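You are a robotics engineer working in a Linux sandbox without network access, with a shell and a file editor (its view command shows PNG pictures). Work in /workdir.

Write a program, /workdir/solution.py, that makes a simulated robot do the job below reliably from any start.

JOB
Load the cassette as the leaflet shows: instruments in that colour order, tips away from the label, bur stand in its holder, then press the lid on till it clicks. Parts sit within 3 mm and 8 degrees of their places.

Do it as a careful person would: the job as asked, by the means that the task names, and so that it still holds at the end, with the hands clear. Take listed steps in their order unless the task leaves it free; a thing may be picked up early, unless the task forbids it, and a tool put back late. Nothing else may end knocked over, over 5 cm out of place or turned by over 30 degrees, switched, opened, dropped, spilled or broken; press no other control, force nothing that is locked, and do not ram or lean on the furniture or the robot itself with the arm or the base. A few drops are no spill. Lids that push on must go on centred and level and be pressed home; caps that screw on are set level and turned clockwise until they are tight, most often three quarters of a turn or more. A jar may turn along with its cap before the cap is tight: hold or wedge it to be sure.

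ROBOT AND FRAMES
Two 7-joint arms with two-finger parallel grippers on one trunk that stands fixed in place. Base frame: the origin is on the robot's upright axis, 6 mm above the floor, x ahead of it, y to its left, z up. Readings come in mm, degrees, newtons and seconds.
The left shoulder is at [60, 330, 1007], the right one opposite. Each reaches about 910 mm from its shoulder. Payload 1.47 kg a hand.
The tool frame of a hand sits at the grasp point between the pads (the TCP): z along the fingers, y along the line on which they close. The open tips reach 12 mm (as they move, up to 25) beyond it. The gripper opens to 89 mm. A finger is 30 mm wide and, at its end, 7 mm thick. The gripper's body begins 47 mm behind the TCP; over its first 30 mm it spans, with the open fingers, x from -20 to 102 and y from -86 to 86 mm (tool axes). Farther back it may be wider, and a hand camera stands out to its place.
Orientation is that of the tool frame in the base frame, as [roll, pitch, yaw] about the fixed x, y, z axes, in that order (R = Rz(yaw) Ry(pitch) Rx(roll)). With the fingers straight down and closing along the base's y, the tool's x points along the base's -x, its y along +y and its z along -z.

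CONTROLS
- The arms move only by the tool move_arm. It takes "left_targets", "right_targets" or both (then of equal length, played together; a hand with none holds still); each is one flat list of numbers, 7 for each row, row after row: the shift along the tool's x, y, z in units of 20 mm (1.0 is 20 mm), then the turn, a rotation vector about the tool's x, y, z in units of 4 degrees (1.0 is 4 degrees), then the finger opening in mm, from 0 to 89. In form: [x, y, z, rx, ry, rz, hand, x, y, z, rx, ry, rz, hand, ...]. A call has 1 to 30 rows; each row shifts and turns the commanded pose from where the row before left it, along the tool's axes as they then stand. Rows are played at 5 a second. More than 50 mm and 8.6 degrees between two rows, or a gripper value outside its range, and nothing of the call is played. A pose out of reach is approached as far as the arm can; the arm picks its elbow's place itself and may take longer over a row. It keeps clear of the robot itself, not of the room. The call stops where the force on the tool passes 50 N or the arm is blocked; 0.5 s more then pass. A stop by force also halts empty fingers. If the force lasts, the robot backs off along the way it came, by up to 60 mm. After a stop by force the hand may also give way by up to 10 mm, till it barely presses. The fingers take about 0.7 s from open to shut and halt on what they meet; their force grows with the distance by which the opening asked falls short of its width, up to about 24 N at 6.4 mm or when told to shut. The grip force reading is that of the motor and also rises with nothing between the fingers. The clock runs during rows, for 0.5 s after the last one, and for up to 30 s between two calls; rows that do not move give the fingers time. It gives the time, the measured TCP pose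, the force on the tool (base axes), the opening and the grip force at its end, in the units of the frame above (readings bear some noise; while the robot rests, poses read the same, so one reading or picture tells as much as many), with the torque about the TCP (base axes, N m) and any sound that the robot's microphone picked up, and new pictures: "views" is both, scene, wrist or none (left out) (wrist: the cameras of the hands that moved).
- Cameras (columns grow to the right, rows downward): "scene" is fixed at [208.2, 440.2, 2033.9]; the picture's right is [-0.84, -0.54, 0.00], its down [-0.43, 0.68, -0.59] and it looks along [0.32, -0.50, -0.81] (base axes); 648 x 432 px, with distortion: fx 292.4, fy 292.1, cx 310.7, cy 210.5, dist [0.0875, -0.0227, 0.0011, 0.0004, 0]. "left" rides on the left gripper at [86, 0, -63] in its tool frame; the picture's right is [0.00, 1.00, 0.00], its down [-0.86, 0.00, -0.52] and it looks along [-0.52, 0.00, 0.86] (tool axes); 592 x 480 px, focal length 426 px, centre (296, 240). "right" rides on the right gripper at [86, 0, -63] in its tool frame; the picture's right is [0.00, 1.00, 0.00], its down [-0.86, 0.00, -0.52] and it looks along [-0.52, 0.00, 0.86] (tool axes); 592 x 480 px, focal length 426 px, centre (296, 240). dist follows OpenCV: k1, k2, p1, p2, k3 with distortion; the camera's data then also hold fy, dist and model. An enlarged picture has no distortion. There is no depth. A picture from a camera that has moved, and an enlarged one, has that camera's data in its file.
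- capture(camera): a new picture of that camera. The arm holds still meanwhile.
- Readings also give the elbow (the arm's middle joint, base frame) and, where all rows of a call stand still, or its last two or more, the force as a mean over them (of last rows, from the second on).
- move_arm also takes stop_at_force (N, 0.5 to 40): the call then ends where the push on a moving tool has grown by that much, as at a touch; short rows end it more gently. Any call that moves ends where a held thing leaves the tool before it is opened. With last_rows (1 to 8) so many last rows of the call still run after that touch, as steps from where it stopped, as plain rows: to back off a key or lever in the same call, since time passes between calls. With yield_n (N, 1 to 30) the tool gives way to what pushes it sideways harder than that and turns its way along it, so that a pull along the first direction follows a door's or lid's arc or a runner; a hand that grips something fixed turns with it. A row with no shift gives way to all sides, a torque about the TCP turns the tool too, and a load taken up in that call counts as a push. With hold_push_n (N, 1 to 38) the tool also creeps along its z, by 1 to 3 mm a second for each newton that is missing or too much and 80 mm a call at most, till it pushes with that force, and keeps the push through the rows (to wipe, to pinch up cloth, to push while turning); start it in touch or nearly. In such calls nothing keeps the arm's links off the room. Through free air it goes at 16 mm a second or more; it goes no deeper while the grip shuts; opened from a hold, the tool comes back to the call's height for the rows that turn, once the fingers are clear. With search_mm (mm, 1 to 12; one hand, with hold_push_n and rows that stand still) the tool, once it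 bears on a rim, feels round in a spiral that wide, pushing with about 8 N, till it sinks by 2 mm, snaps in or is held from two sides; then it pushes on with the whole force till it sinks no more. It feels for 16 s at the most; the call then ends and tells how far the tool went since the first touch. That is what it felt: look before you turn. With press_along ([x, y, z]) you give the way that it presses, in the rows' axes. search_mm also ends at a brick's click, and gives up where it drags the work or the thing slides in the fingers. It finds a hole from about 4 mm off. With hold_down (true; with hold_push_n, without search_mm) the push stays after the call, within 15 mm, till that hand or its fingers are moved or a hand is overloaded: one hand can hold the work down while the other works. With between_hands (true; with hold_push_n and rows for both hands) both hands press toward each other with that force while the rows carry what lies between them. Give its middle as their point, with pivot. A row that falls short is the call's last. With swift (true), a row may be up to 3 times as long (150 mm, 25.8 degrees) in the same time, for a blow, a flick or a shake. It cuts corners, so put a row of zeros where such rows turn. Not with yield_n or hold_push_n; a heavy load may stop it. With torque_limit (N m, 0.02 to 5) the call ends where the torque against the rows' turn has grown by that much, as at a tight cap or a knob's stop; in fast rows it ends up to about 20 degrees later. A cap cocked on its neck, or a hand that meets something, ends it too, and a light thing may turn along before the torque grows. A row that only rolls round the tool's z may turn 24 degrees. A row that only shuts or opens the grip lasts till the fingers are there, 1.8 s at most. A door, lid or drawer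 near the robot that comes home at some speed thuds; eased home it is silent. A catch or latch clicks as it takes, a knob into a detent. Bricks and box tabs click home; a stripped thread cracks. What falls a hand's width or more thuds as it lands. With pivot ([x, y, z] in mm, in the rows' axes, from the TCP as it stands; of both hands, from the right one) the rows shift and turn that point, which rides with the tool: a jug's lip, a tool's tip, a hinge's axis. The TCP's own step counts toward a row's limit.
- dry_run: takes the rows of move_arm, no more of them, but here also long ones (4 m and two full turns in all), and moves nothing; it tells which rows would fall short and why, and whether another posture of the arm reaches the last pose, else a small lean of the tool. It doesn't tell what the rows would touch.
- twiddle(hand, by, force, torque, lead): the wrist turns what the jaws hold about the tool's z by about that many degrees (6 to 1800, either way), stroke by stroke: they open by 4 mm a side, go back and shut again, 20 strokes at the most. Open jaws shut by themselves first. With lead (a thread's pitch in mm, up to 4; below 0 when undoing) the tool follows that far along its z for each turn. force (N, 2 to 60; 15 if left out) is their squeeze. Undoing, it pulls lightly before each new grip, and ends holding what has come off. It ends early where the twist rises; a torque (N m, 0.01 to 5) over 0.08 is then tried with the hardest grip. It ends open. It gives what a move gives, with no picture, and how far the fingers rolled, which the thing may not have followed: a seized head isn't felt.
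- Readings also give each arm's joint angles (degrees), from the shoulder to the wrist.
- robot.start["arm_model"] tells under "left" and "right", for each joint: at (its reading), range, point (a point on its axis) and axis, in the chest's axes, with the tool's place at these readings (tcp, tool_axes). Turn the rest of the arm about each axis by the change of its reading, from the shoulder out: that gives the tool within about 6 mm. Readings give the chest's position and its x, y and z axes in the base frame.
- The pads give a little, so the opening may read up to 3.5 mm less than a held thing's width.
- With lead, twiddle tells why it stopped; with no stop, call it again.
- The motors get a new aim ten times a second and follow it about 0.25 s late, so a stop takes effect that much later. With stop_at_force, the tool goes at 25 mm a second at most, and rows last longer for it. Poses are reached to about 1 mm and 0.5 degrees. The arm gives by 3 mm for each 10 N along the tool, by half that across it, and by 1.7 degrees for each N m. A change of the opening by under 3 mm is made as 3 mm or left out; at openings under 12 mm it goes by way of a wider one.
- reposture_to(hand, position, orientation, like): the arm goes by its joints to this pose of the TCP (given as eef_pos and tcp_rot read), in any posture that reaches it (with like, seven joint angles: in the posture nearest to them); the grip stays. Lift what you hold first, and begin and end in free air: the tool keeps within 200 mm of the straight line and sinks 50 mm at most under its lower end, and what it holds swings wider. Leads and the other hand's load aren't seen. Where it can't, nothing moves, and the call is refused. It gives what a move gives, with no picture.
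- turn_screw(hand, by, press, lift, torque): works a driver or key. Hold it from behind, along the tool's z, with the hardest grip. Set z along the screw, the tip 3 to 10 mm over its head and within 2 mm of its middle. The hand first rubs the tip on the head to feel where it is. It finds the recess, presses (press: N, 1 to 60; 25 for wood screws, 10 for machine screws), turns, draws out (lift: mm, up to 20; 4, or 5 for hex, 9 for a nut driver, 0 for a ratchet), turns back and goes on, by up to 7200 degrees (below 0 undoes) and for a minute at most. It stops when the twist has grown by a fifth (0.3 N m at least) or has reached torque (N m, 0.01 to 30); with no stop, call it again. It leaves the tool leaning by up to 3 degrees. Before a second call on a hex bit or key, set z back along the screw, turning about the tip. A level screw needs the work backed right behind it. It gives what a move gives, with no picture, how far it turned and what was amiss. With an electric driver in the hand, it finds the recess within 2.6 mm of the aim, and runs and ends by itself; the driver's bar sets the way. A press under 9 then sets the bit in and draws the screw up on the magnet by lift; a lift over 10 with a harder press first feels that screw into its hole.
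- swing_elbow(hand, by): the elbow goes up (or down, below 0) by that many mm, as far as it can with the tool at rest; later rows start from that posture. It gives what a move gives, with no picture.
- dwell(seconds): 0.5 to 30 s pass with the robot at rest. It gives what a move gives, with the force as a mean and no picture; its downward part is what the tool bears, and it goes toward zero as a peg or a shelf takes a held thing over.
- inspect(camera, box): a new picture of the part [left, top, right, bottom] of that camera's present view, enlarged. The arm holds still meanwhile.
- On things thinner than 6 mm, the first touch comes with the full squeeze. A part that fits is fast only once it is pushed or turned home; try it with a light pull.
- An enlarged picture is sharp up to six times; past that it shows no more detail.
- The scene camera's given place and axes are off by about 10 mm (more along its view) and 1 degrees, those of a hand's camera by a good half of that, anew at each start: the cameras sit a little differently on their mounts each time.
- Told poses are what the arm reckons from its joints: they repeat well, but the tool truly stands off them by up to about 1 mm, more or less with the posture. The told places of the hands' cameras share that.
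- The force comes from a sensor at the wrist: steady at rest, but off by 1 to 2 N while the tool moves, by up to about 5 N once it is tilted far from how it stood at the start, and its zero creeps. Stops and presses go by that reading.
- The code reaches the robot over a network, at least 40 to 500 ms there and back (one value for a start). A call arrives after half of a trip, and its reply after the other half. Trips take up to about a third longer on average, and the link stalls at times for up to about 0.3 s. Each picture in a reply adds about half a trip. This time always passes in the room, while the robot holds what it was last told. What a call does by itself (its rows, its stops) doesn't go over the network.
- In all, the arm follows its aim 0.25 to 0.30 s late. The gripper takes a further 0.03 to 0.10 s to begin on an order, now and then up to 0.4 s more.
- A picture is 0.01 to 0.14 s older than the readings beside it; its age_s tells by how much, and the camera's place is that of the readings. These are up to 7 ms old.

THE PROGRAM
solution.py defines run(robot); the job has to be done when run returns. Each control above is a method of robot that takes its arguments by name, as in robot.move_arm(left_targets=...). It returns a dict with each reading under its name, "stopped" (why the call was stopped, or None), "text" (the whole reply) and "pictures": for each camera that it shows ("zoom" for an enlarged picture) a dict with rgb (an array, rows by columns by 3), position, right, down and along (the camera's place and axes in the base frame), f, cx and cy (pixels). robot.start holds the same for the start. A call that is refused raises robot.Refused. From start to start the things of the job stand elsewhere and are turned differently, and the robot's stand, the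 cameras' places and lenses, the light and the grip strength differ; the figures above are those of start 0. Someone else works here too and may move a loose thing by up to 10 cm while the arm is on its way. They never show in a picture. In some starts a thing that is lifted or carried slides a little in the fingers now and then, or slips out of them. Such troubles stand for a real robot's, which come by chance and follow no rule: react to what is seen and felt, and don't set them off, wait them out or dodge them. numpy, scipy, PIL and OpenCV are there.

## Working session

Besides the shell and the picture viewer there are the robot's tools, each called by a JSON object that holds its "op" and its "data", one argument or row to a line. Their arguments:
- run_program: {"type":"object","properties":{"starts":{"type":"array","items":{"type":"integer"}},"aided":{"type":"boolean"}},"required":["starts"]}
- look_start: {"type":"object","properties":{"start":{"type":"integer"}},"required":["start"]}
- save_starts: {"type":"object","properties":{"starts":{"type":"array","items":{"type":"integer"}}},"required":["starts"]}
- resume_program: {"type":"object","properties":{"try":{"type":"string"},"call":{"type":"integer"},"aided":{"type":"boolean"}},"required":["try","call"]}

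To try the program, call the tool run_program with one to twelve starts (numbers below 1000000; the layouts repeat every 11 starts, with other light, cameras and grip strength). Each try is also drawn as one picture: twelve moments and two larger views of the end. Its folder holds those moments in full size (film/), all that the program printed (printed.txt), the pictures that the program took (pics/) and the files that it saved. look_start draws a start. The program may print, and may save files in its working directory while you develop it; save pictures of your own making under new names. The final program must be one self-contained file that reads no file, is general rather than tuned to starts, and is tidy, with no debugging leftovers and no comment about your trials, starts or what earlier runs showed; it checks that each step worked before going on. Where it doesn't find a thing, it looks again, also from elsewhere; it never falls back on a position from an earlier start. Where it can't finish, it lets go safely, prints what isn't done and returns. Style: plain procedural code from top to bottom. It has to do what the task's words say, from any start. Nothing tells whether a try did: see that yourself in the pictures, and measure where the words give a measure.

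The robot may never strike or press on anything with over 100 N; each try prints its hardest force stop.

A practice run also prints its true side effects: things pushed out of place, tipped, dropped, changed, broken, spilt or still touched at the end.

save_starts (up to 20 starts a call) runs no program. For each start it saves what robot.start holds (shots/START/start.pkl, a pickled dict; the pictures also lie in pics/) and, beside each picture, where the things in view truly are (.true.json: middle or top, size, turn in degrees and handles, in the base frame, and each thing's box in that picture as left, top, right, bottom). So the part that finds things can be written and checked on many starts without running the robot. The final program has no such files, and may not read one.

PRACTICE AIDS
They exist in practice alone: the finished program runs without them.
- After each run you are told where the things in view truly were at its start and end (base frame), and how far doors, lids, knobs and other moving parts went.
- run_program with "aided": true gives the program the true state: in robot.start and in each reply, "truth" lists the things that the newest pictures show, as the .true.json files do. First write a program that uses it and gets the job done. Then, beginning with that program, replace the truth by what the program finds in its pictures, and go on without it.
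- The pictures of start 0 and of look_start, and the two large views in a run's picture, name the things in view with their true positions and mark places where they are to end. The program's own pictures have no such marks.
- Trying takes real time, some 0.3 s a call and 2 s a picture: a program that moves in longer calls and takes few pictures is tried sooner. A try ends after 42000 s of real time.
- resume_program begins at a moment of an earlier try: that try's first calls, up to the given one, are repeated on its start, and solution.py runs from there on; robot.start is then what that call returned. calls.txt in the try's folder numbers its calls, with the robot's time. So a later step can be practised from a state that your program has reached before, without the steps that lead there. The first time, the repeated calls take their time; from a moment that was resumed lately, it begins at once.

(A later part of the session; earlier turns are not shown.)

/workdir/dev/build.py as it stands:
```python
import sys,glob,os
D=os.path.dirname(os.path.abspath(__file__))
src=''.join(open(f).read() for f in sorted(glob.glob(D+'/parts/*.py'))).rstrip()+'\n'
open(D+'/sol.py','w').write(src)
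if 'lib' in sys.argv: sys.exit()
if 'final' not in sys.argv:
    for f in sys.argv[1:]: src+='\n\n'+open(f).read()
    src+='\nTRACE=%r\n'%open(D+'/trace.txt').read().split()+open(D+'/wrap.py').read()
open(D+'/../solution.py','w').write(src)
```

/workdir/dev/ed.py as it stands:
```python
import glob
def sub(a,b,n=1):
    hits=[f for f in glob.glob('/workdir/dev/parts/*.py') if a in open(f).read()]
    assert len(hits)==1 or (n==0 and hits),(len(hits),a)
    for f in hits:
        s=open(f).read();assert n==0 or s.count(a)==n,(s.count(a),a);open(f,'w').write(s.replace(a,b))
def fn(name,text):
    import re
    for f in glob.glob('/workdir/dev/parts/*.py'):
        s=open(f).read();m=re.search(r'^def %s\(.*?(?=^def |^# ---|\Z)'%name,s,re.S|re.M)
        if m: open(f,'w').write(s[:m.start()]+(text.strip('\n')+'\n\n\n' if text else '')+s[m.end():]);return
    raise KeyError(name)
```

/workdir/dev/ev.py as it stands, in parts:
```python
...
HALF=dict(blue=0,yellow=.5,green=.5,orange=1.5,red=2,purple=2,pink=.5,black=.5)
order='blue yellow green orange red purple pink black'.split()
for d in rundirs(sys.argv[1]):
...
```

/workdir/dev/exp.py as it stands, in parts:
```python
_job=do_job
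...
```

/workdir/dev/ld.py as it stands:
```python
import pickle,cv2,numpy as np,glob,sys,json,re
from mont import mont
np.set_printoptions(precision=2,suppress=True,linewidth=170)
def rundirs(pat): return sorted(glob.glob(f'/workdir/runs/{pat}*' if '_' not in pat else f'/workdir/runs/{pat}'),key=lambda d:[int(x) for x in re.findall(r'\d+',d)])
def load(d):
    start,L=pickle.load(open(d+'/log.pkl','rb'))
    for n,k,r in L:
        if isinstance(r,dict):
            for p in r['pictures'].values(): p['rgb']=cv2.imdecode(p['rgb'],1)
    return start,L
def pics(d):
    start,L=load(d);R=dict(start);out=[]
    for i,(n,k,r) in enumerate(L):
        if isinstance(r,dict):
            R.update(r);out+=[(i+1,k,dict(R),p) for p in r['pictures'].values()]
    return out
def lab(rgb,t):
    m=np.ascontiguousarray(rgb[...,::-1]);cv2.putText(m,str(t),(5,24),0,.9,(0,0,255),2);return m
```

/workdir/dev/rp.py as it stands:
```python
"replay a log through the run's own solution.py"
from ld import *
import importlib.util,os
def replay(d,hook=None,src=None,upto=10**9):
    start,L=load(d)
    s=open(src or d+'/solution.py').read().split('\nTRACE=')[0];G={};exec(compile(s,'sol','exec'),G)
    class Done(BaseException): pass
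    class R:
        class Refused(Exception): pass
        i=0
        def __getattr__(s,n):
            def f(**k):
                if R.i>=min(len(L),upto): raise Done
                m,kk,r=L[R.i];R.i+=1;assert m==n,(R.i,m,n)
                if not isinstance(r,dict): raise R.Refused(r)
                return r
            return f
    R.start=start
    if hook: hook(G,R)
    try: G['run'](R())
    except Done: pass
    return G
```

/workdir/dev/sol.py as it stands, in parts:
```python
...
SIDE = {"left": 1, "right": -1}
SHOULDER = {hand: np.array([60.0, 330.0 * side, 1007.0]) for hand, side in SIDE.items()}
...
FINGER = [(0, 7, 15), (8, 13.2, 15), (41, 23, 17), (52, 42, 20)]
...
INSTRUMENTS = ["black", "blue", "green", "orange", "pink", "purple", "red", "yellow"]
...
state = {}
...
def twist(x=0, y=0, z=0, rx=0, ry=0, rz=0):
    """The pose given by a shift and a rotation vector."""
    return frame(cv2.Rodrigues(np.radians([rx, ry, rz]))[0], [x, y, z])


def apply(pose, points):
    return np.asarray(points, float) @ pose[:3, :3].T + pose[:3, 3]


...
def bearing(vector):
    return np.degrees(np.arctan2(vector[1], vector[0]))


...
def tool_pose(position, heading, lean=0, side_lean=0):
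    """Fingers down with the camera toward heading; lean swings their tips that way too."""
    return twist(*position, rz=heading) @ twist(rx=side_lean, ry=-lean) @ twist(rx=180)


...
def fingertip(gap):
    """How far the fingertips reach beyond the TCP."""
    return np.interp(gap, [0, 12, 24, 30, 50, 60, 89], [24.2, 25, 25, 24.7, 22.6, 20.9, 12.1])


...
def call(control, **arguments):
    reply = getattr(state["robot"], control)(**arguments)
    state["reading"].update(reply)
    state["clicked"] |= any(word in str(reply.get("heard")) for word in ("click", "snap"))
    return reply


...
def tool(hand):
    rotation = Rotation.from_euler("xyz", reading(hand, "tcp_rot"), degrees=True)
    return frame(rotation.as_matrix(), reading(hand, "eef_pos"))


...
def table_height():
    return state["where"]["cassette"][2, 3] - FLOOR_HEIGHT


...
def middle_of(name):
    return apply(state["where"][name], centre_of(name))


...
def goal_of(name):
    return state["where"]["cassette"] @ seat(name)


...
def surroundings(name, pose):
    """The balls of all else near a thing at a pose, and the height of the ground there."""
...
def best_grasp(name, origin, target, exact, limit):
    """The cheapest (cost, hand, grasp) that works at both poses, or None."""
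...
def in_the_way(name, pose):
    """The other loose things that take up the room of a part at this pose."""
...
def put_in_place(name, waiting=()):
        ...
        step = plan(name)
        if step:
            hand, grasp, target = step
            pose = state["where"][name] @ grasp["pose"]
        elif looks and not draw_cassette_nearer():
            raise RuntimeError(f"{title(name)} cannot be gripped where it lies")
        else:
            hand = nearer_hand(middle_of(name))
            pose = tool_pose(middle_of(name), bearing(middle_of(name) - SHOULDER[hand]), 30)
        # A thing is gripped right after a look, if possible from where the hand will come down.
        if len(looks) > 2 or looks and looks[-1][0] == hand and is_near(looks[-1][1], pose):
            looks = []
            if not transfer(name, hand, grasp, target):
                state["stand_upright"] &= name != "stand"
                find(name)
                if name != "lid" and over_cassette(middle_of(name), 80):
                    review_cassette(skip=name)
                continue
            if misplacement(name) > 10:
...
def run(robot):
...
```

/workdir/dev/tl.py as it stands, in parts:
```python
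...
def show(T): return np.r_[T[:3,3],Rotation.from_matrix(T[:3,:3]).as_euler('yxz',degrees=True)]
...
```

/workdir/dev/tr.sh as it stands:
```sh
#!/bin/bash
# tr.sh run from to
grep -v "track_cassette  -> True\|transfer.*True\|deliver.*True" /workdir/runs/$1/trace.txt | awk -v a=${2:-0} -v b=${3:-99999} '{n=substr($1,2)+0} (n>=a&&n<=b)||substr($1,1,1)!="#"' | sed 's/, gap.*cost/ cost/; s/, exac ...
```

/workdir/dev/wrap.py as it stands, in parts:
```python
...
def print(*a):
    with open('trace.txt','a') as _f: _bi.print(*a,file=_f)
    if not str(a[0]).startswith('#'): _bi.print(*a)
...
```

```bash
cd /workdir/runs && for d in */; do if grep -q "pick_up stand.*None" $d/trace.txt 2>/dev/null && ! grep -q CHAOS $d/trace.txt; then echo $d; grep -B4 -A3 "pick_up stand.*None" $d/trace.txt | grep "examine stand\|sight stand" | cut -c1-100; fi; done; cat /workdir/shots/7/pics/*scene*.true.json | python3 -c "
import json,sys
for t in json.load(sys.stdin) if True else []: print(t)" | cut -c1-250 | head -30
```

```text
018_start7/
#292 examine stand right -> True <912.6 -379.5 748.3 -0.0 -0.0 33.5> [1.0s]
#300 sight stand -> (0.93, <932.8 -470.9 751.7 -0.0 -0.0 33.3>)  [0.4s]
#308 examine stand right -> True <931.3 -470.5 749.2 0.0 0.0 33.2> [5.4s]
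#323 sight stand -> (0.98, <931.1 -470.7 752.0 0.0 0.0 33.2>)  [0.4s]
time_s
things
```

```bash
cd /workdir/dev && cat wrap.py res.py; cat trace.txt; ls /workdir/runs/018_start7
```

```text
# ======== development wrapper ========
import pickle as _pk, time as _tm, traceback as _tb
_LOG=[]
import builtins as _bi
def print(*a):
    with open('trace.txt','a') as _f: _bi.print(*a,file=_f)
    if not str(a[0]).startswith('#'): _bi.print(*a)
class _Rec:
    def __init__(s,r): s._r=r; s.start=r.start; s.Refused=r.Refused
    def __getattr__(s,n):
        def f(**k):
            try: rep=getattr(s._r,n)(**k)
            except s._r.Refused as e:
                _LOG.append((n,k,str(e)));print('#%d REFUSED'%len(_LOG),n,str(e)[:200]);raise
            d=dict(rep);d['pictures']={c:dict(p,rgb=cv2.imencode('.png',p['rgb'])[1]) for c,p in (rep.get('pictures') or {}).items()}
            _LOG.append((n,k,d))
            if rep.get('stopped') or rep.get('heard'): print('#%d t=%.0f'%(len(_LOG),rep['t']),n,'STOP',str(rep.get('stopped'))[:60],'HEARD',rep.get('heard'))
            return rep
        return f
def _fmt(v):
    if isinstance(v,np.ndarray):
        if v.shape==(4,4): return '<'+' '.join('%.1f'%x for x in np.r_[v[:3,3],Rotation.from_matrix(v[:3,:3]).as_euler('yxz',degrees=True)])+'>'
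        return str(np.round(v,2).tolist()) if v.size<=8 else 'arr'
    if isinstance(v,dict): return 'pic' if 'rgb' in v else '{'+', '.join(f'{k}:{_fmt(x)}' for k,x in v.items())+'}'
    if isinstance(v,(list,tuple)): return '('+', '.join(_fmt(x) for x in v[:9])+')'
    if isinstance(v,(float,np.floating)): return '%.2f'%v
    return str(v)
_DEPTH=[0]
def _trace(name):
    g=globals()
    if name not in g: return
    f=g[name]
    def w(*a,**k):
        _DEPTH[0]+=1;t=_tm.process_time()
        try: r=f(*a,**k)
        finally: _DEPTH[0]-=1
        print('#%d'%len(_LOG),' '*_DEPTH[0]+name,' '.join(x for x in a if isinstance(x,str)),'->',_fmt(r),_fmt(state['where'][a[0]]) if name=='examine' else '','[%.1fs]'%(_tm.process_time()-t));return r
    g[name]=w
for _n in TRACE: _trace(_n)
_run=run
def run(robot):
    try:
        _run(_Rec(robot))
        if robot.start.get('truth'): _Rec(robot).capture(camera='scene')
    except Exception: print(_tb.format_exc())
    finally:
        print('END t',state['reading']['t'],'calls',len(_LOG),'cpu',round(_tm.process_time()))
        if not getattr(robot,'replaying',False) is True: _pk.dump((robot.start,_LOG),open('log.pkl','wb'));_pk.dump({k:state.get(k) for k in('where','mount','order','board','notches')},open('state.pkl','wb'))
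"build a dev solution that resumes: res.py run call 'python statements'"
import sys,pickle,subprocess
from rp import *
d=rundirs(sys.argv[1])[0];G=replay(d,upto=int(sys.argv[2]));S={k:v for k,v in G['state'].items() if k in('where','mount','order','board','notches','gap')}
def lit(v):
    if isinstance(v,np.ndarray): return 'np.array(%r)'%v.tolist()
    if isinstance(v,dict): return '{'+','.join('%r:%s'%(k,lit(x)) for k,x in v.items())+'}'
    return repr(v)
open('exp.py','w').write('''_job=do_job
def do_job():
    state.update(%s)
    call("dwell",seconds=.5)
    state["aim"]={hand: tool(hand) for hand in SIDE}
    %s
    g=globals();g['prepare_job']=lambda:None
    _job()
'''%(lit(S),sys.argv[3] if len(sys.argv)>3 else 'pass'))
subprocess.run([sys.executable,'build.py','exp.py'])
find_cassette fit_mount feel_floor read_leaflet sight examine track_cassette plan pick_up lower deliver transfer misplacement review_cassette press_lid follow_cassette
examine_fallen_stand burs_up
calls.txt
film
film.png
log.pkl
pics
printed.txt
solution.py
state.pkl
trace.txt
```

```bash
cd /workdir/dev && cat > /tmp/e2.py <<'EOF'
from ed import *
sub('''            pose = tool_pose(middle_of(name), bearing(middle_of(name) - SHOULDER[hand]), 30)
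''','''            pose = tool_pose(middle_of(name), bearing(middle_of(name) - SHOULDER[hand]), 30)
            looks = []
''')
EOF
PYTHONPATH=. python3 /tmp/e2.py; cat > res2.py <<'EOF'
"resume from the end of a try using its state.pkl: res2.py rundir 'python statements'"
import sys,pickle,subprocess,numpy as np
S=pickle.load(open('/workdir/runs/%s/state.pkl'%sys.argv[1],'rb'))
def lit(v):
    if isinstance(v,np.ndarray): return 'np.array(%r)'%v.tolist()
    if isinstance(v,dict): return '{'+','.join('%r:%s'%(k,lit(x)) for k,x in v.items())+'}'
    return repr(v)
open('exp.py','w').write('''_job=do_job
def do_job():
    state.update(%s)
    call("dwell",seconds=.5)
    state["aim"]={hand: tool(hand) for hand in SIDE}
    %s
    g=globals();g['prepare_job']=lambda:None
    _job()
'''%(lit(S),sys.argv[2] if len(sys.argv)>2 else 'pass'))
subprocess.run([sys.executable,'build.py','exp.py'])
EOF
python3 res2.py 018_start7; tail -3 /workdir/runs/018_start7/calls.txt | cut -c1-150
```

```text
331 610.7 s capture
332 621.6 s move_arm
333 621.7 s capture
```

{"op": "resume_program", "data": {
  "try": "018_start7",
  "call": 332,
  "aided": true
}}

```text
start 7: the program ran to its end; ended at 799 s after 75 calls; force stops 0; side effects: none; picture: runs/019_start7/film.png
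truly, at the start (base frame, mm): open instrument cassette middle [729.0, -64.0, 765.0], turned -78.0 degrees; blue mouth mirror middle [719.0, -351.0, 767.0], turned 175.0 degrees; yellow dental probe middle [627.0, -342.0, 767.0], turned -5.0 degrees; green gum probe middle [781.0, -356.0, 767.0], turned 175.0 degrees; orange spoon excavator middle [565.0, -336.0, 768.0], turned 175.0 degrees; red filling plugger middle [658.0, -347.0, 768.0], turned -5.0 degrees; purple ball burnisher middle [750.0, -355.0, 768.0], turned -5.0 degrees; pink hand scaler middle [596.0, -339.0, 768.0], turned 175.0 degrees; black cement spatula middle [689.0, -348.0, 768.0], turned 175.0 degrees; gold bur stand middle [912.0, -380.0, 761.0], turned -148.0 degrees; cassette lid middle [750.0, 234.0, 767.0], turned -4.0 degrees; white instrument board middle [698.0, -348.0, 759.0], turned -95.0 degrees
truly, at the end (base frame, mm): open instrument cassette middle [607.0, -73.0, 765.0], turned -75.0 degrees; blue mouth mirror middle [578.0, 31.0, 766.0], turned -74.0 degrees; yellow dental probe middle [590.0, 7.0, 766.0], turned -75.0 degrees; green gum probe middle [597.0, -16.0, 766.0], turned -75.0 degrees; orange spoon excavator middle [601.0, -41.0, 767.0], turned -75.0 degrees; red filling plugger middle [606.0, -66.0, 767.0], turned -75.0 degrees; purple ball burnisher middle [612.0, -89.0, 767.0], turned -75.0 degrees; pink hand scaler middle [622.0, -112.0, 767.0], turned -75.0 degrees; black cement spatula middle [629.0, -136.0, 767.0], turned -74.0 degrees; gold bur stand middle [635.0, -174.0, 768.0], turned 106.0 degrees; cassette lid middle [750.0, 234.0, 767.0], turned -4.0 degrees; white instrument board middle [697.0, -349.0, 759.0], turned -95.0 degrees; teal t-shirt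 middle [884.0, 635.0, 750.0], its own corners (two of the hem, then the upper outer ends) [[621.0, 457.0, 750.0], [627.0, 822.0, 751.0], [1016.0, 907.0, 751.0], [1006.0, 358.0, 751.0]], the middle of its top edge [1108.0, 631.0, 750.0], 100% lying open
Stopped: the yellow instrument cannot be gripped where it lies. Not done: loading the bur stand, closing the lid.
END t 798.7 calls 75 cpu 53
```

```bash
cd /workdir/dev && ./tr.sh 019_start7 | grep -v "mis .* -> [01]\.\|fit_mount" | head -70
```

```text
#1 mis stand -> 325.61 
#1 plan stand -> (right, {pose:<-11.5 5.6 26.9 -126.0 0.0 154.0>, width:55 cost:18.79}, <715.1 -416.9 751.6 0.0 0.0 85.8>)  [1.0s]
#5 examine stand right -> True <932.6 -470.7 746.6 -0.1 0.1 33.7> [1.1s]
#5 mis stand -> 326.78 
#5 plan stand -> (right, {pose:<-11.5 5.6 31.9 -126.0 0.0 154.0>, width:55 cost:29.50}, <715.1 -416.9 751.6 0.0 0.0 85.8>) 
#10  pick_up stand right -> <-11.5 5.6 31.8 -125.9 0.0 154.0> 
#13 t=650  row 13 (right hand) F
#13   lower stand right -> True 
#15 mis stand -> 178.32 
#19 examine stand right -> True <715.8 -416.2 750.2 -0.2 0.2 86.8> [1.1s]
#19 mis stand -> 178.19 
#19 plan stand -> (right, {pose:<0.0 -0.0 30.1 -178.0 0.0 -0.0>, width:50 cost:3.00}, <636.4 -174.6 754.9 0.0 0.0 -73.8>) 
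#23 examine stand right -> True <715.6 -416.6 752.2 0.0 0.0 86.1> [1.0s]
#23 mis stand -> 178.35 
#23 plan stand -> (right, {pose:<-0.0 0.0 30.1 -178.0 0.0 180.0>, width:50 cost:3.00}, <636.4 -174.6 754.9 0.0 0.0 -73.8>) 
#28 examine stand right -> True <714.8 -418.1 751.3 0.0 -0.0 86.6> [1.0s]
#28 mis stand -> 179.18 
#28 plan stand -> (right, {pose:<-0.0 0.0 30.1 -178.0 0.0 180.0>, width:50 cost:3.00}, <636.4 -174.6 754.9 0.0 0.0 -73.8>) 
#33  pick_up stand right -> <-0.0 0.0 31.2 -178.2 0.0 180.0> 
#37 t=696  row 11 (right hand) F
#39 t=699  row 10 (right hand) F
#41 t=704  row 16 (right hand) F
#41   lower stand right -> True 
#47 examine stand right -> True <635.0 -172.9 755.9 0.0 -0.0 -73.1> [1.2s]
#49 review_cassette  -> None 
#49 mis blue -> 6.91 
#49 mis yellow -> 5.22 
#49 mis green -> 6.12 
#49 mis orange -> 4.28 
#49 mis red -> 2.98 
#49 mis purple -> 2.09 
#49 mis pink -> 4.27 
#49 mis black -> 5.49 
#49 plan blue -> (left, {pose:<-1.9 0.0 21.9 180.0 5.0 -90.0>, width:12 cost:3.09}, <576.8 30.2 766.7 0.0 0.0 -73.8>)  [3.9s]
#54 examine blue left -> True <585.4 32.8 767.3 0.0 0.1 -74.9>
#54 mis blue -> 7.01 
#54 plan blue -> (left, {pose:<-1.9 0.0 21.9 180.0 5.0 -90.0>, width:12 cost:3.09}, <578.5 31.3 766.7 0.0 0.0 -74.2>)  [3.9s]
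#59  pick_up blue left -> <-1.9 0.5 21.8 179.8 5.0 -90.0> 
#63 t=749  row 14 (left hand) F
#63   lower blue left -> True 
#69 examine blue left -> True <578.4 31.9 768.0 0.0 0.4 -73.4>
#69 plan yellow -> None  [17.0s]
#73 examine yellow left -> True <590.0 8.9 768.6 0.0 1.0 -74.4>
#73 mis yellow -> 5.16 
#73 plan yellow -> None  [17.1s]
Stopped: the yellow instrument cannot be gripped where it lies. Not done: loading the bur stand, closing the lid.
END t 798.7 calls 75 cpu 53
```

```bash
cd /workdir/dev && cat tl.py ev.py | head -70; cat > t28.py <<'EOF'
from tl import *
for run in('018_start7','019_start7'):
    st,log=pickle.load(open('/workdir/runs/%s/log.pkl'%run,'rb'))
    for i,(n,k,d) in enumerate(log):
        if isinstance(d,dict) and d.get('truth') and (i>255 or run[2]=='9') and n=='capture':
            T={t['name']:t for t in (d['truth']['things'] if isinstance(d['truth'],dict) else d['truth'])}
            c=[t for t in T if 'open instr' in t]
            if not c: continue
            c=T[c[0]]
            if i==len(log)-1: print(c)
            C=twist(*c['centre'],rz=c['yaw'])
            print(run,i+1,np.round(c['centre']),c['yaw'],[(nm.split()[0][:3],*np.round(apply(inv(C),t['centre'])[:2]-[-108+25*'blue yellow green orange red purple pink black'.split().index(nm.split()[0]),0],0).astype(int).tolist()) for nm,t in T.items() if nm.split()[0] in INSTRUMENTS])
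EOF
python3 t28.py | tr -d "'" | cut -c1-220
```

```text
import subprocess,sys,time
subprocess.run([sys.executable,'/workdir/dev/build.py','lib'])
from ld import *
from sol import *
import sol
state['mount']={h:np.eye(4) for h in SIDE};state.update(decoys=[],failed=[],rested=[],where={})
def show(T): return np.r_[T[:3,3],Rotation.from_matrix(T[:3,:3]).as_euler('yxz',degrees=True)]
def prep(k,r,p):
    state['reading']=r;return prepare(p,k['camera'])
def truths(d):
    start,L=load(d);T={}
    for r in [start]+[r for n,k,r in L]:
        if isinstance(r,dict):
            for t in r.get('truth') or []: T[short(t['name'])]=t
    return T
def short(n): return {'open':'cassette','cassette':'lid','gold':'stand','white':'board','filling':'leaflet'}.get(n.split()[0],'tray' if 'lid board' in n else n.split()[0])
def old(run):
    out=[]
    for l in pickle.load(open(f'/workdir/runs/{run}_start2/log.pkl','rb')):
        h=l['hand'];state['reading']={h+'_eef_pos':l['pose'][0],h+'_tcp_rot':Rotation.from_matrix(l['pose'][1]).as_euler('xyz',degrees=True),h+'_finger_gap':l['gap']}
        out.append(dict(prepare(l['pic'],h),tag=l['tag'],truth={short(t['name']):t for t in l['truth'] or []}))
    state['mount']={'left':twist(2.09,-2.77,-.35,-.37,-.4,-1.16),'right':twist(.5,1.9,1.4,-.14,.19,-.65)}
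    return out
def rect(pic,T,w,h,s=2,img=None):
    u,v=np.meshgrid(np.arange(-w,w,1/s),np.arange(h,-h,-1/s));uv=project(pic,T,np.dstack([u,v,0*u])).astype('f4')
    return cv2.remap(pic['rgb'] if img is None else img,uv,None,cv2.INTER_CUBIC)
def dots(m,uv,c=(0,255,0),s=1,r=1):
    for p in np.reshape(uv,(-1,2)):
        if np.isfinite(p).all() and abs(p).max()<5000: cv2.circle(m,tuple(np.round(((p+.5)*s-.5)*16).astype(int).tolist()),16*r,c,-1,cv2.LINE_AA,4)
    return m
from tl import *
HALF=dict(blue=0,yellow=.5,green=.5,orange=1.5,red=2,purple=2,pink=.5,black=.5)
order='blue yellow green orange red purple pink black'.split()
for d in rundirs(sys.argv[1]):
    try: start,L=pickle.load(open(d+'/log.pkl','rb'))
    except Exception as e: print(d,e);continue
    S=pickle.load(open(d+'/state.pkl','rb'));T={};rel={};ev=[];F=0
    for i,(n,k,r) in enumerate(L):
        if not isinstance(r,dict): ev.append(f'#{i+1}REF');continue
        tr={short(t['name']):t for t in r.get('truth') or []};T.update(tr)
        for m in tr:
            if 'cassette' in T: rel[m]=(tr[m],T['cassette'])
        if r.get('stopped') and 'left the tool' in r['stopped']: ev.append(f'#{i+1}DROP')
        if r.get('heard'): ev.append(f'#{i+1}{r["heard"]}')
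    o=d.split('/')[-1]
    for m in order+['stand','lid']:
        if m not in rel: continue
        t,c=rel[m];my=bearing(S['where']['cassette'][:,0]);yaw=my if abs(wrap(my-c['yaw']))<.8 else c['yaw']
        C=twist(*c['centre'],rz=yaw);p=apply(inv(C),t['centre'])-([-108+25*order.index(m),-HALF[m],2] if m in order else [104,0,2.5] if m=='stand' else [0,0,22])
        dy=wrap(t['yaw']-yaw);dy=dy if m in order else wrap(2*dy)/2
        o+=f" {m[:3]}({p[0]:.1f},{p[1]:.1f},{p[2]:.0f};{dy:.0f},{t['tilt']-(90 if m in order else 0):.0f})"+('!!' if norm(p)>2.5 or abs(dy)>5 or abs(t['tilt']-(90 if m in order else 0))>7 else '')
    print(o,*ev,'|',open(d+'/trace.txt').read().strip().split('\n')[-1])
018_start7 263 [648. -72. 765.] -76.0 [(blu, 0, 0), (yel, -1, -1), (gre, 0, 1), (ora, 0, -1), (red, 0, -3), (pur, -1, -4), (pin, 0, -1), (bla, -2, 5), (blu, -164, 173)]
018_start7 269 [648. -72. 765.] -76.0 [(blu, 0, 0), (yel, -1, -1), (gre, 0, 1), (ora, 0, -1), (red, 0, -3), (pur, -1, -4), (pin, 0, -1), (bla, -1, 6), (blu, -164, 173)]
018_start7 271 [648. -72. 765.] -76.0 [(blu, 0, 0), (yel, -1, -1), (gre, 0, 1), (ora, 0, -1), (red, 0, -3), (pur, -1, -4), (pin, 0, -1), (bla, -1, 6), (blu, -164, 173)]
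018_start7 278 [647. -71. 765.] -76.0 [(blu, 0, 1), (yel, 1, 0), (gre, 1, 2), (ora, 1, -1), (red, 0, -2), (pur, 0, -3), (pin, 0, 0), (bla, 0, 0), (blu, -163, 174)]
018_start7 284 [647. -71. 765.] -76.0 [(blu, 0, 1), (yel, 1, 0), (gre, 1, 2), (ora, 1, -1), (red, 0, -2), (pur, 0, -3), (pin, 0, 0), (bla, 0, 0), (blu, -163, 174)]
018_start7 286 [647. -71. 765.] -76.0 [(blu, 0, 1), (yel, 1, 0), (gre, 1, 2), (ora, 1, -1), (red, 0, -2), (pur, 0, -3), (pin, 0, 0), (bla, 0, 0), (blu, -163, 174)]
018_start7 288 [647. -71. 765.] -76.0 [(blu, 0, 1), (yel, 1, 0), (gre, 1, 2), (ora, 1, -1), (red, 0, -2), (pur, 0, -3), (pin, 0, 0), (bla, 0, 0), (blu, -163, 174)]
018_start7 290 [647. -71. 765.] -76.0 [(blu, 0, 1), (yel, 1, 0), (gre, 1, 2), (ora, 1, -1), (red, 0, -2), (pur, 0, -3), (pin, 0, 0), (bla, 0, 0)]
018_start7 292 [647. -71. 765.] -76.0 [(blu, 0, 1), (yel, 1, 0), (gre, 1, 2), (ora, 1, -1), (red, 0, -2), (pur, 0, -3), (pin, 0, 0), (bla, 0, 0)]
018_start7 300 [647. -71. 765.] -76.0 [(blu, 0, 1), (yel, 1, 0), (gre, 1, 2), (ora, 1, -1), (red, 0, -2), (pur, 0, -3), (pin, 0, 0), (bla, 0, 0)]
018_start7 302 [647. -71. 765.] -76.0 [(blu, 0, 1), (yel, 1, 0), (gre, 1, 2), (ora, 1, -1), (red, 0, -2), (pur, 0, -3), (pin, 0, 0), (bla, 0, 0)]
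018_start7 304 [647. -71. 765.] -76.0 [(blu, 0, 1), (yel, 1, 0), (gre, 1, 2), (ora, 1, -1), (red, 0, -2), (pur, 0, -3), (pin, 0, 0), (bla, 0, 0)]
018_start7 306 [647. -71. 765.] -76.0 [(blu, 0, 1), (yel, 1, 0), (gre, 1, 2), (ora, 1, -1), (red, 0, -2), (pur, 0, -3), (pin, 0, 0), (bla, 0, 0)]
018_start7 308 [647. -71. 765.] -76.0 [(blu, 0, 1), (yel, 1, 0), (gre, 1, 2), (ora, 1, -1), (red, 0, -2), (pur, 0, -3), (pin, 0, 0), (bla, 0, 0)]
018_start7 316 [608. -74. 765.] -75.0 [(blu, 0, 5), (yel, 0, 4), (gre, 0, 4), (ora, 0, 2), (red, 0, 0), (pur, -1, 0), (pin, -1, 3), (bla, 0, 5)]
018_start7 323 [608. -74. 765.] -75.0 [(blu, 0, 5), (yel, 0, 4), (gre, 0, 4), (ora, 0, 2), (red, 0, 0), (pur, -1, 0), (pin, -1, 3), (bla, 0, 5)]
018_start7 325 [608. -74. 765.] -75.0 [(blu, 0, 5), (yel, 0, 4), (gre, 0, 4), (ora, 0, 2), (red, 0, 0), (pur, -1, 0), (pin, -1, 3), (bla, 0, 5)]
018_start7 327 [608. -74. 765.] -75.0 [(blu, 0, 5), (yel, 0, 4), (gre, 0, 4), (ora, 0, 2), (red, 0, 0), (pur, -1, 0), (pin, -1, 3), (bla, 0, 5)]
018_start7 329 [608. -74. 765.] -75.0 [(blu, 0, 5), (yel, 0, 4), (gre, 0, 4), (ora, 0, 2), (red, 0, 0), (pur, -1, 0), (pin, -1, 3), (bla, 0, 5)]
018_start7 331 [608. -74. 765.] -75.0 [(blu, 0, 5), (yel, 0, 4), (gre, 0, 4), (ora, 0, 2), (red, 0, 0), (pur, -1, 0), (pin, -1, 3), (bla, 0, 5)]
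{name: open instrument cassette, centre: [608.0, -74.0, 765.0], size: [270.0, 190.0, 34.0], yaw: -75.0, tilt: 0, foot_top_z: [748.0, 782.0]}
018_start7 333 [608. -74. 765.] -75.0 [(blu, 0, 5), (yel, 0, 4), (gre, 0, 4), (ora, 0, 2), (red, 0, 0), (pur, -1, 0), (pin, -1, 3), (bla, 0, 5)]
019_start7 3 [608. -74. 765.] -75.0 [(blu, 0, 5), (yel, 0, 4), (gre, 0, 4), (ora, 0, 2), (red, 0, 0), (pur, -1, 0), (pin, -1, 3), (bla, 0, 5)]
019_start7 5 [608. -74. 765.] -75.0 [(blu, 0, 5), (yel, 0, 4), (gre, 0, 4), (ora, 0, 2), (red, 0, 0), (pur, -1, 0), (pin, -1, 3), (bla, 0, 5)]
019_start7 17 [608. -74. 765.] -75.0 [(blu, 0, 5), (yel, 0, 4), (gre, 0, 4), (ora, 0, 2), (red, 0, 0), (pur, -1, 0), (pin, -1, 3), (bla, 0, 5)]
019_start7 19 [608. -74. 765.] -75.0 [(blu, 0, 5), (yel, 0, 4), (gre, 0, 4), (ora, 0, 2), (red, 0, 0), (pur, -1, 0), (pin, -1, 3), (bla, 0, 5)]
019_start7 21 [608. -74. 765.] -75.0 [(blu, 0, 5), (yel, 0, 4), (gre, 0, 4), (ora, 0, 2), (red, 0, 0), (pur, -1, 0), (pin, -1, 3), (bla, 0, 5)]
019_start7 23 [608. -74. 765.] -75.0 [(blu, 0, 5), (yel, 0, 4), (gre, 0, 4), (ora, 0, 2), (red, 0, 0), (pur, -1, 0), (pin, -1, 3), (bla, 0, 5)]
019_start7 26 [608. -74. 765.] -75.0 [(blu, 0, 5), (yel, 0, 4), (gre, 0, 4), (ora, 0, 2), (red, 0, 0), (pur, -1, 0), (pin, -1, 3), (bla, 0, 5)]
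019_start7 28 [608. -74. 765.] -75.0 [(blu, 0, 5), (yel, 0, 4), (gre, 0, 4), (ora, 0, 2), (red, 0, 0), (pur, -1, 0), (pin, -1, 3), (bla, 0, 5)]
019_start7 35 [608. -74. 765.] -75.0 [(blu, 0, 5), (yel, 0, 4), (gre, 0, 4), (ora, 0, 2), (red, 0, 0), (pur, -1, 0), (pin, -1, 3), (bla, 0, 5), (blu, -153, 217)]
019_start7 45 [608. -74. 765.] -75.0 [(blu, 0, 5), (yel, 0, 4), (gre, 0, 4), (ora, 0, 2), (red, 0, 0), (pur, -1, 0), (pin, -1, 3), (bla, 0, 5)]
019_start7 47 [608. -74. 765.] -75.0 [(blu, 0, 5), (yel, 0, 4), (gre, 0, 4), (ora, 0, 2), (red, 0, 0), (pur, -1, 0), (pin, -1, 3), (bla, 0, 5), (blu, -153, 217)]
019_start7 49 [608. -74. 765.] -75.0 [(blu, 0, 5), (yel, 0, 4), (gre, 0, 4), (ora, 0, 2), (red, 0, 0), (pur, -1, 0), (pin, -1, 3), (bla, 0, 5), (blu, -153, 217)]
019_start7 52 [608. -74. 765.] -75.0 [(blu, 0, 5), (yel, 0, 4), (gre, 0, 4), (ora, 0, 2), (red, 0, 0), (pur, -1, 0), (pin, -1, 3), (bla, 0, 5), (blu, -153, 217)]
019_start7 54 [608. -74. 765.] -75.0 [(blu, 0, 5), (yel, 0, 4), (gre, 0, 4), (ora, 0, 2), (red, 0, 0), (pur, -1, 0), (pin, -1, 3), (bla, 0, 5), (blu, -153, 217)]
019_start7 61 [608. -74. 765.] -75.0 [(blu, -1, -2), (yel, 0, 4), (gre, 0, 4), (ora, 0, 2), (red, 0, 0), (pur, -1, 0), (pin, -1, 3), (bla, 0, 5), (blu, -153, 217)]
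019_start7 67 [607. -73. 765.] -75.0 [(blu, 0, -1), (yel, 1, 4), (gre, 0, 5), (ora, 1, 2), (red, 1, 1), (pur, 0, 1), (pin, 0, 4), (bla, 0, 5), (blu, -152, 218)]
019_start7 69 [607. -73. 765.] -75.0 [(blu, 0, -1), (yel, 1, 4), (gre, 0, 5), (ora, 1, 2), (red, 1, 1), (pur, 0, 1), (pin, 0, 4), (bla, 0, 5), (blu, -152, 218)]
019_start7 71 [607. -73. 765.] -75.0 [(blu, 0, -1), (yel, 1, 4), (gre, 0, 5), (ora, 1, 2), (red, 1, 1), (pur, 0, 1), (pin, 0, 4), (bla, 0, 5), (blu, -152, 218)]
019_start7 73 [607. -73. 765.] -75.0 [(blu, 0, -1), (yel, 1, 4), (gre, 0, 5), (ora, 1, 2), (red, 1, 1), (pur, 0, 1), (pin, 0, 4), (bla, 0, 5), (blu, -152, 218)]
{name: open instrument cassette, centre: [607.0, -73.0, 765.0], size: [270.0, 190.0, 34.0], yaw: -75.0, tilt: 0, foot_top_z: [748.0, 782.0]}
019_start7 75 [607. -73. 765.] -75.0 [(blu, 0, -1), (yel, 1, 4), (gre, 0, 5), (ora, 1, 2), (red, 1, 1), (pur, 0, 1), (pin, 0, 4), (bla, 0, 5)]
```

```bash
cd /workdir/dev && cat > t29.py <<'EOF'
from t25 import *
S=pickle.load(open('/workdir/runs/019_start7/state.pkl','rb'));state.update(S)
C=state['where']['cassette']
for n in state['order']: print(n,np.round(show(inv(goal_of(n))@state['where'][n]),1),in_the_way(n,goal_of(n)))
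print(list(state['notches']))
n='yellow';o=state['where'][n];g=goal_of(n)
for a,b in((o,o),(g,g)):
    r=best_grasp(n,a,b,True,700);print(r and (r[0],r[1],show(r[2]['pose'])))
gr=state['grasps']['instrument']
for a in(o,g):
  ob,fl=surroundings(n,a);print(fl,table_height())
  for G in gr:
    if G['cost']<.1:
        pose=a@G['pose'];x,y,z=apply(inv(pose),ob[:,:3]).T;gap=G['gap'];rs=[]
        for back,thick,half in FINGER:
            outside=np.maximum([abs(x)-half,abs(y)-gap/2-thick,z-fingertip(gap)+back],0);d=norm(outside,axis=0)-ob[:,3];i=d.argmin();rs.append((round(d[i],1),np.round(apply(inv(C),ob[i,:3])).tolist(),ob[i,3]))
        print(np.round(show(G['pose'])),rs[:2])
EOF
python3 t29.py | sed 's/np.float64//g' | head -40
```

```text
blue [ 0.3  0.1  1.5 -0.   0.4  0.9] []
yellow [ 0.8  5.1  2.4 -0.   1.   0.1] []
green [ 0.8  6.1  1.5  0.   0.4 -0.3] []
orange [0.6 4.2 1.3 0.  0.3 0.1] []
red [0.4 2.9 1.4 0.  0.5 0. ] []
purple [-1.   1.9  1.  -0.   0.3  0.3] []
pink [-0.6  4.2  0.3  0.   0.1  0.1] []
black [-1.1  5.3  4.  -0.1  3.1  1.5] []
['blue', 'yellow', 'green', 'orange', 'red', 'purple', 'pink', 'black']
((13.962476605707058), 'left', array([ -0.  ,   0.38,  23.43, 174.  ,   0.  , -90.  ]))
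None
752.3203950011709 747.3203950011709
[ -0.   0.  18. 180.   0. -90.] [((3.2), [-57.0, -8.0, 15.0], (6.0)), ((-2.5), [-57.0, -8.0, 15.0], (6.0))]
[ -0.   0.  16. 180.   0. -90.] [((3.2), [-57.0, -8.0, 15.0], (6.0)), ((-3.0), [-57.0, -8.0, 15.0], (6.0))]
[ -0.   0.  14. 180.   0. -90.] [((3.2), [-57.0, -8.0, 15.0], (6.0)), ((-3.0), [-57.0, -8.0, 15.0], (6.0))]
[  -0.   -0.   19. -174.    0.  -90.] [((3.2), [-57.0, -8.0, 15.0], (6.0)), ((-2.5), [-57.0, -8.0, 15.0], (6.0))]
[  -0.   -0.   17. -174.    0.  -90.] [((3.2), [-57.0, -8.0, 15.0], (6.0)), ((-3.0), [-57.0, -8.0, 15.0], (6.0))]
[  -0.   -0.   15. -174.    0.  -90.] [((3.2), [-57.0, -8.0, 15.0], (6.0)), ((-3.0), [-57.0, -8.0, 15.0], (6.0))]
[ -0.   0.  19. 174.   0. -90.] [((3.2), [-57.0, -12.0, 15.0], (6.0)), ((-2.1), [-57.0, 16.0, 15.0], (6.0))]
[ -0.   0.  17. 174.   0. -90.] [((3.2), [-57.0, -12.0, 15.0], (6.0)), ((-2.8), [-57.0, 16.0, 15.0], (6.0))]
[ -0.   0.  15. 174.   0. -90.] [((3.2), [-57.0, -12.0, 15.0], (6.0)), ((-3.0), [-57.0, -4.0, 15.0], (6.0))]
[  -0.   -1.   19. -168.    0.  -90.] [((2.5), [-70.0, 30.0, 14.0], (3.3)), ((-3.0), [-57.0, -4.0, 15.0], (6.0))]
[  -0.   -1.   17. -168.    0.  -90.] [((2.7), [-70.0, 30.0, 14.0], (3.3)), ((-3.0), [-57.0, -4.0, 15.0], (6.0))]
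[ -0.   1.  19. 168.   0. -90.] [((3.2), [-57.0, -12.0, 15.0], (6.0)), ((-2.9), [-57.0, 16.0, 15.0], (6.0))]
[ -0.   1.  17. 168.   0. -90.] [((3.2), [-57.0, -12.0, 15.0], (6.0)), ((-2.9), [-57.0, 8.0, 15.0], (6.0))]
[  -0.   -1.   19. -162.    0.  -90.] [((2.1), [-70.0, 30.0, 14.0], (3.3)), ((-3.0), [-57.0, -4.0, 15.0], (6.0))]
[  -0.   -1.   17. -162.    0.  -90.] [((1.1), [-70.0, 30.0, 14.0], (3.3)), ((-3.0), [-57.0, -4.0, 15.0], (6.0))]
[ -0.   1.  19. 162.   0. -90.] [((3.2), [-57.0, -12.0, 15.0], (6.0)), ((-2.8), [-57.0, 16.0, 15.0], (6.0))]
[ -0.   1.  17. 162.   0. -90.] [((3.2), [-57.0, -16.0, 15.0], (6.0)), ((-2.9), [-57.0, 8.0, 15.0], (6.0))]
[  -0.   -2.   18. -155.    0.  -90.] [((2.3), [-70.0, 30.0, 14.0], (3.3)), ((-3.0), [-57.0, -4.0, 15.0], (6.0))]
[  -0.   -3.   18. -148.    0.  -90.] [((3.2), [-57.0, -4.0, 15.0], (6.0)), ((-3.0), [-57.0, -4.0, 15.0], (6.0))]
[  2.  -0.  18. 180.  -5. -90.] [((3.2), [-57.0, -8.0, 15.0], (6.0)), ((-3.0), [-57.0, -8.0, 15.0], (6.0))]
[  1.  -0.  16. 180.  -5. -90.] [((3.2), [-57.0, -8.0, 15.0], (6.0)), ((-3.0), [-57.0, -8.0, 15.0], (6.0))]
[  1.  -0.  14. 180.  -5. -90.] [((3.2), [-57.0, -8.0, 15.0], (6.0)), ((-3.0), [-57.0, -8.0, 15.0], (6.0))]
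[   2.   -0.   19. -174.   -5.  -90.] [((3.2), [-57.0, -8.0, 15.0], (6.0)), ((-3.0), [-57.0, -8.0, 15.0], (6.0))]
[   2.   -0.   17. -174.   -5.  -90.] [((3.2), [-57.0, -8.0, 15.0], (6.0)), ((-3.0), [-57.0, -8.0, 15.0], (6.0))]
[   1.   -0.   15. -174.   -5.  -90.] [((3.2), [-57.0, -8.0, 15.0], (6.0)), ((-3.0), [-57.0, -8.0, 15.0], (6.0))]
[  2.   0.  19. 174.  -5. -90.] [((3.1), [-57.0, -12.0, 15.0], (6.0)), ((-2.9), [-57.0, 16.0, 15.0], (6.0))]
[  2.   0.  17. 174.  -5. -90.] [((3.2), [-57.0, -12.0, 15.0], (6.0)), ((-3.0), [-57.0, -8.0, 15.0], (6.0))]
[  1.   0.  15. 174.  -5. -90.] [((3.2), [-57.0, -8.0, 15.0], (6.0)), ((-3.0), [-57.0, -8.0, 15.0], (6.0))]Exception ignored on flushing sys.stdout:
BrokenPipeError: [Errno 32] Broken pipe
```

```bash
cd /workdir/dev && cat parts/40_parts.py rp.py
```

```text
# ---------------------------------------------------------------- seeing instruments and bur stand

def centre_of(name):
    """The middle of the part of a thing that is looked at, in its own frame."""
    return np.array([0, -21 if name in INSTRUMENTS else 0, 8 if name == "stand" else 0], float)


def corners_of(name):
    """Points whose hull is an instrument's handle or the bur stand's block."""
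    ring = np.array([direction(angle) for angle in np.arange(5, 360, 10)])
    if name != "stand":
        return np.array([(r * a, y, r * b) for y, r in HANDLE[[0, 1, -2, -1]] for a, b in ring])
    inner = np.sign(ring) * (np.array(STAND_SIZE[:2]) / 2 - 3)
    layers = ((0, 3), (STAND_SIZE[2] - 1, 3), (STAND_SIZE[2], 2))
    return np.array([(x, y, z) for z, r in layers for x, y in inner + r * ring])


def detect_part(name, picture, height):
    """The score and rough pose of the best match for a part whose middle is at this height."""
    y, x = abs(np.indices((85, 85)) - 42) * 2
    if name == "stand":
        inside = (x <= 10) & (y <= 22)
        beside, beyond = (abs(x - 24) <= 3) & (y <= 22), (abs(y - 37) <= 3) & (x <= 10)
    else:
        inside = (x <= 4) & (y <= 60)
        beside, beyond = (abs(x - 11) <= 2) & (y <= 60), (abs(y - 74) <= 7) & (x <= 4)
    template = inside / inside.sum() - 0.7 * beside / beside.sum() - 0.4 * beyond / beyond.sum()
    colour, best = colour_map(picture, name).copy(), (0, None)
    for _ in range(3):
        score, pose = search(picture, colour, template.astype(np.float32), height, range(0, 180, 3))
        if score < best[0] + 0.05:
            break
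        pose = pose @ twist(*-centre_of(name))
        cover(picture, colour, pose, corners_of(name))
        pose, share = fit_part(name, [picture], pose, np.array([20, 20, 0.3, 0.1, 0.01, 20]), (10, 6, 4))
        middle = apply(pose, centre_of(name))
        score *= share * 0.6 ** sum(norm(middle - decoy) < 25 for decoy in state["decoys"])
        if score > best[0] and 420 < middle[0] < 1000:
            best = (score, tip_first(name, [picture], pose))
    return best


def outline(name, picture, pose):
    """Points on a part's outline as a picture sees it, and the outline's outward normals."""
    corners = corners_of(name)
    pixels = project(picture, pose, corners)
    ring = cv2.convexHull(pixels.astype(np.float32), returnPoints=False)[:, 0]
    ring = np.r_[ring, ring[0]]
    sides = np.diff(pixels[ring], axis=0)
    run = np.r_[0, np.cumsum(norm(sides, axis=1))]
    stations = np.linspace(0, run[-1], 240, endpoint=False)
    points = np.array([np.interp(stations, run, values) for values in corners[ring].T]).T
    if name != "stand":
        narrowing = np.interp(points[:, 1], *HANDLE[1:-1].T) / HANDLE[1, 1]
        points[:, ::2] *= narrowing[:, None]
        # The neck hides the far half of the handle's end.
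        near = unit(apply(inv(pose), camera(picture)[:3, 3]) * [1, 0, 1])
        behind = np.minimum(points @ near, 0) * (points[:, 1] > HANDLE[-1, 0] - 0.01)
        points -= 2 * behind[:, None] * near
    along = unit(sides[np.clip(np.searchsorted(run, stations, "right") - 1, 0, len(sides) - 1)])
    return points, np.c_[along[:, 1], -along[:, 0]]


def behind_rims(picture, points):
    """Which points the cassette's wall or its holder's rim hides from the camera."""
    to_cassette = inv(state["where"]["cassette"])
    points, eye = apply(to_cassette, points), apply(to_cassette, camera(picture)[:3, 3])
    hidden = np.zeros(len(points), bool)
    for middle, halves, top in (WALL, HOLDER):
        level = points + (eye - points) * np.maximum(top - points[:, 2:], 0) / (eye[2] - top)
        inside = [(abs(p[:, :2] - middle) < halves).all(1) for p in (points, level)]
        hidden |= inside[0] != inside[1]
    return hidden | (inside[0] & (points[:, 2] < top))


def black_edges(picture, pose, points, normals, probes, offsets):
    """How much speaks for the black handle ending at each probe.

    Shadows and holes are as dark as it is. So its sides are sought together, as two straight
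    lines between which the shade stays even along the axis.
    """
    shade = np.log(picture["grey"] + 10)
    butt, neck = project(picture, pose, grid([0], HANDLE[[0, -1], 0], [0]))
    axis = unit(neck - butt)
    radius = 6 * picture["f"] / apply(inv(camera(picture)) @ pose, points)[:, 2, None, None]
    inside = np.array([probes - depth * radius * normals[:, None] for depth in (0.3, 0.6, 1)])
    rough = np.tanh(abs(rise(shade, inside, 0.4 * radius * axis)) / 0.3).mean(0)
    dark = np.sqrt(sample(colour_map(picture, "black"), inside, 0).mean(0))
    edge = np.tanh(np.maximum(rise(shade, probes, normals[:, None]), 0) / 0.3) * dark
    side = normals @ [axis[1], -axis[0]]
    on_side = abs(side) > 0.95
    share = (points[:, 1] - HANDLE[0, 0]) / np.ptp(HANDLE[:, 0])
    lines = grid(offsets[::2], offsets[::2], [0])[:, :2] @ ([1 - share, share] * side)
    votes = (edge - 2 * rough)[np.arange(len(edge)), np.searchsorted(offsets, lines - 0.25)]
    on_line = np.exp(-((offsets - lines[(votes @ on_side).argmax(), :, None]) / 1.5) ** 2)
    edge *= np.where(on_side[:, None], on_line * (rough < 0.5), 1)
    return np.where(edge > 0.2, edge, 0)


def measure_outline(name, picture, free, pose, reach):
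    """Outline points with their normals, the pixels where the part ends, and which were found."""
    points, normals = outline(name, picture, pose)
    pixels = project(picture, pose, points)
    visible = sample(free, pixels + 4 * normals, 0) > 0.5
    visible &= ~behind_rims(picture, apply(pose, points))
    points, normals, pixels = points[visible], normals[visible], pixels[visible]
    offsets = np.arange(-reach, reach + 0.1, 0.5)
    probes = pixels[:, None] + offsets[:, None] * normals[:, None]
    rgb = picture["balanced"]
    if name == "stand":  # its faces differ more in brightness than it does from the ground
        rgb = rgb / (rgb.sum(2, keepdims=True) + 60)
    contrast = norm([rise(one, probes, 0.5 * normals[:, None]) for one in cv2.split(rgb)], axis=0)
    if name == "black":
        edge, window = black_edges(picture, pose, points, normals, probes, offsets), 1.1
    else:
        fall = -rise(colour_map(picture, name), probes, 3 * normals[:, None])
        edge, window = np.where(fall > 0.25, fall, 0), 2.6
    merit = edge * np.sqrt(contrast) * (1 - 0.3 * abs(offsets) / reach)
    rows, best = np.arange(len(merit)), merit.argmax(1)
    weights = np.maximum(contrast - 0.6 * contrast[rows, best, None], 0)
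    weights = weights * (abs(offsets - offsets[best, None]) < window) + 1e-12
    shift = (weights * offsets).sum(1) / weights.sum(1)
    return points, normals, pixels + shift[:, None] * normals, merit[rows, best] > 0


def fit_part(name, pictures, prior, spread, reaches=(24, 16, 10, 6, 4), combine=min):
    """Refine a part's pose by its outline. Returns it and the share of the outline found."""
    views = [(picture, unhidden(picture)) for picture in pictures]

    def misses(trial):
        return [((project(picture, trial, points) - pixels) * normals).sum(1)[found]
                for picture, (points, normals, pixels, found) in zip(pictures, edges)]

    pose = prior
    for reach in reaches:
        edges = [measure_outline(name, *view, pose, reach) for view in views]
        pose = adjust(pose, prior, spread, lambda trial: np.concatenate(misses(trial)))
    shares = [np.exp(-(miss / 2) ** 2).sum() / max(len(edge[0]), 80)
              for miss, edge in zip(misses(pose), edges)]
    return pose, combine(shares) if apply(pose, centre_of(name))[2] > table_height() else 0


def is_convincing(name, share):
    """Whether enough of an outline was found; some of the black one is always lost in shadow."""
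    return share > (0.36 if name == "black" else 0.45)


def end_for_end(pose):
    return pose @ twist(y=HANDLE[0, 0] + HANDLE[-1, 0], rz=180)


def neck_contrast(picture, pose):
    """How clearly an instrument's steel neck shows beyond the handle; middling if out of view."""
    ys, widths = np.meshgrid(np.linspace(45, 62, 18), np.linspace(-1, 1, 21))
    widths = widths * np.interp(ys, [42, 57], [5.5, 2.2])
    across = unit(np.cross([0, 1, 0], apply(inv(pose), camera(picture)[:3, 3])))
    pixels = project(picture, pose, ys[..., None] * [0, 1, 0] + widths[..., None] * across)
    in_view = (sample(unhidden(picture), pixels, 0) > 0.5).all(0)
    if in_view.sum() < 8:
        return 0.35
    rises = np.diff(np.log(sample(picture["grey"], pixels[:, in_view]) + 20), axis=0)
    return abs(np.median(rises, axis=1)).sum()


def tip_first(name, pictures, pose):
    """An instrument's pose, turned round if its neck shows at the other end."""
    if name not in INSTRUMENTS:
        return pose
    return max((pose, end_for_end(pose)),
               key=lambda way: sum(neck_contrast(picture, way) for picture in pictures))


def burs_up(pictures, pose):
    """The bur stand's pose, turned over if the burs are not on its top."""
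    options = []
    for picture, face in itertools.product(pictures, (pose, turned_over(pose))):
        facing = unit(apply(inv(face), camera(picture)[:3, 3]) - BURS.mean(0))[2]
        patches = BURS[:, None] - 7.5 * UP + grid(*[np.linspace(-2, 2, 9)] * 2, [0])
        shades = np.log(sample(picture["balanced"].sum(2), project(picture, face, patches), 0) + 60)
        options.append((facing, np.median(np.ptp(shades, axis=1)), face is pose))
    best, _, is_top = max(options)
    contrast = max(one[1] for one in options if one[2] == is_top and one[0] > 0.7 * best)
    return pose if (contrast > 0.22) == is_top else turned_over(pose)


def turned_over(pose):
    return pose @ twist(z=STAND_SIZE[2], ry=180)


"replay a log through the run's own solution.py"
from ld import *
import importlib.util,os
def replay(d,hook=None,src=None,upto=10**9):
    start,L=load(d)
    s=open(src or d+'/solution.py').read().split('\nTRACE=')[0];G={};exec(compile(s,'sol','exec'),G)
    class Done(BaseException): pass
    class R:
        class Refused(Exception): pass
        i=0
        def __getattr__(s,n):
            def f(**k):
                if R.i>=min(len(L),upto): raise Done
                m,kk,r=L[R.i];R.i+=1;assert m==n,(R.i,m,n)
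                if not isinstance(r,dict): raise R.Refused(r)
                return r
            return f
    R.start=start
    if hook: hook(G,R)
    try: G['run'](R())
    except Done: pass
    return G
```

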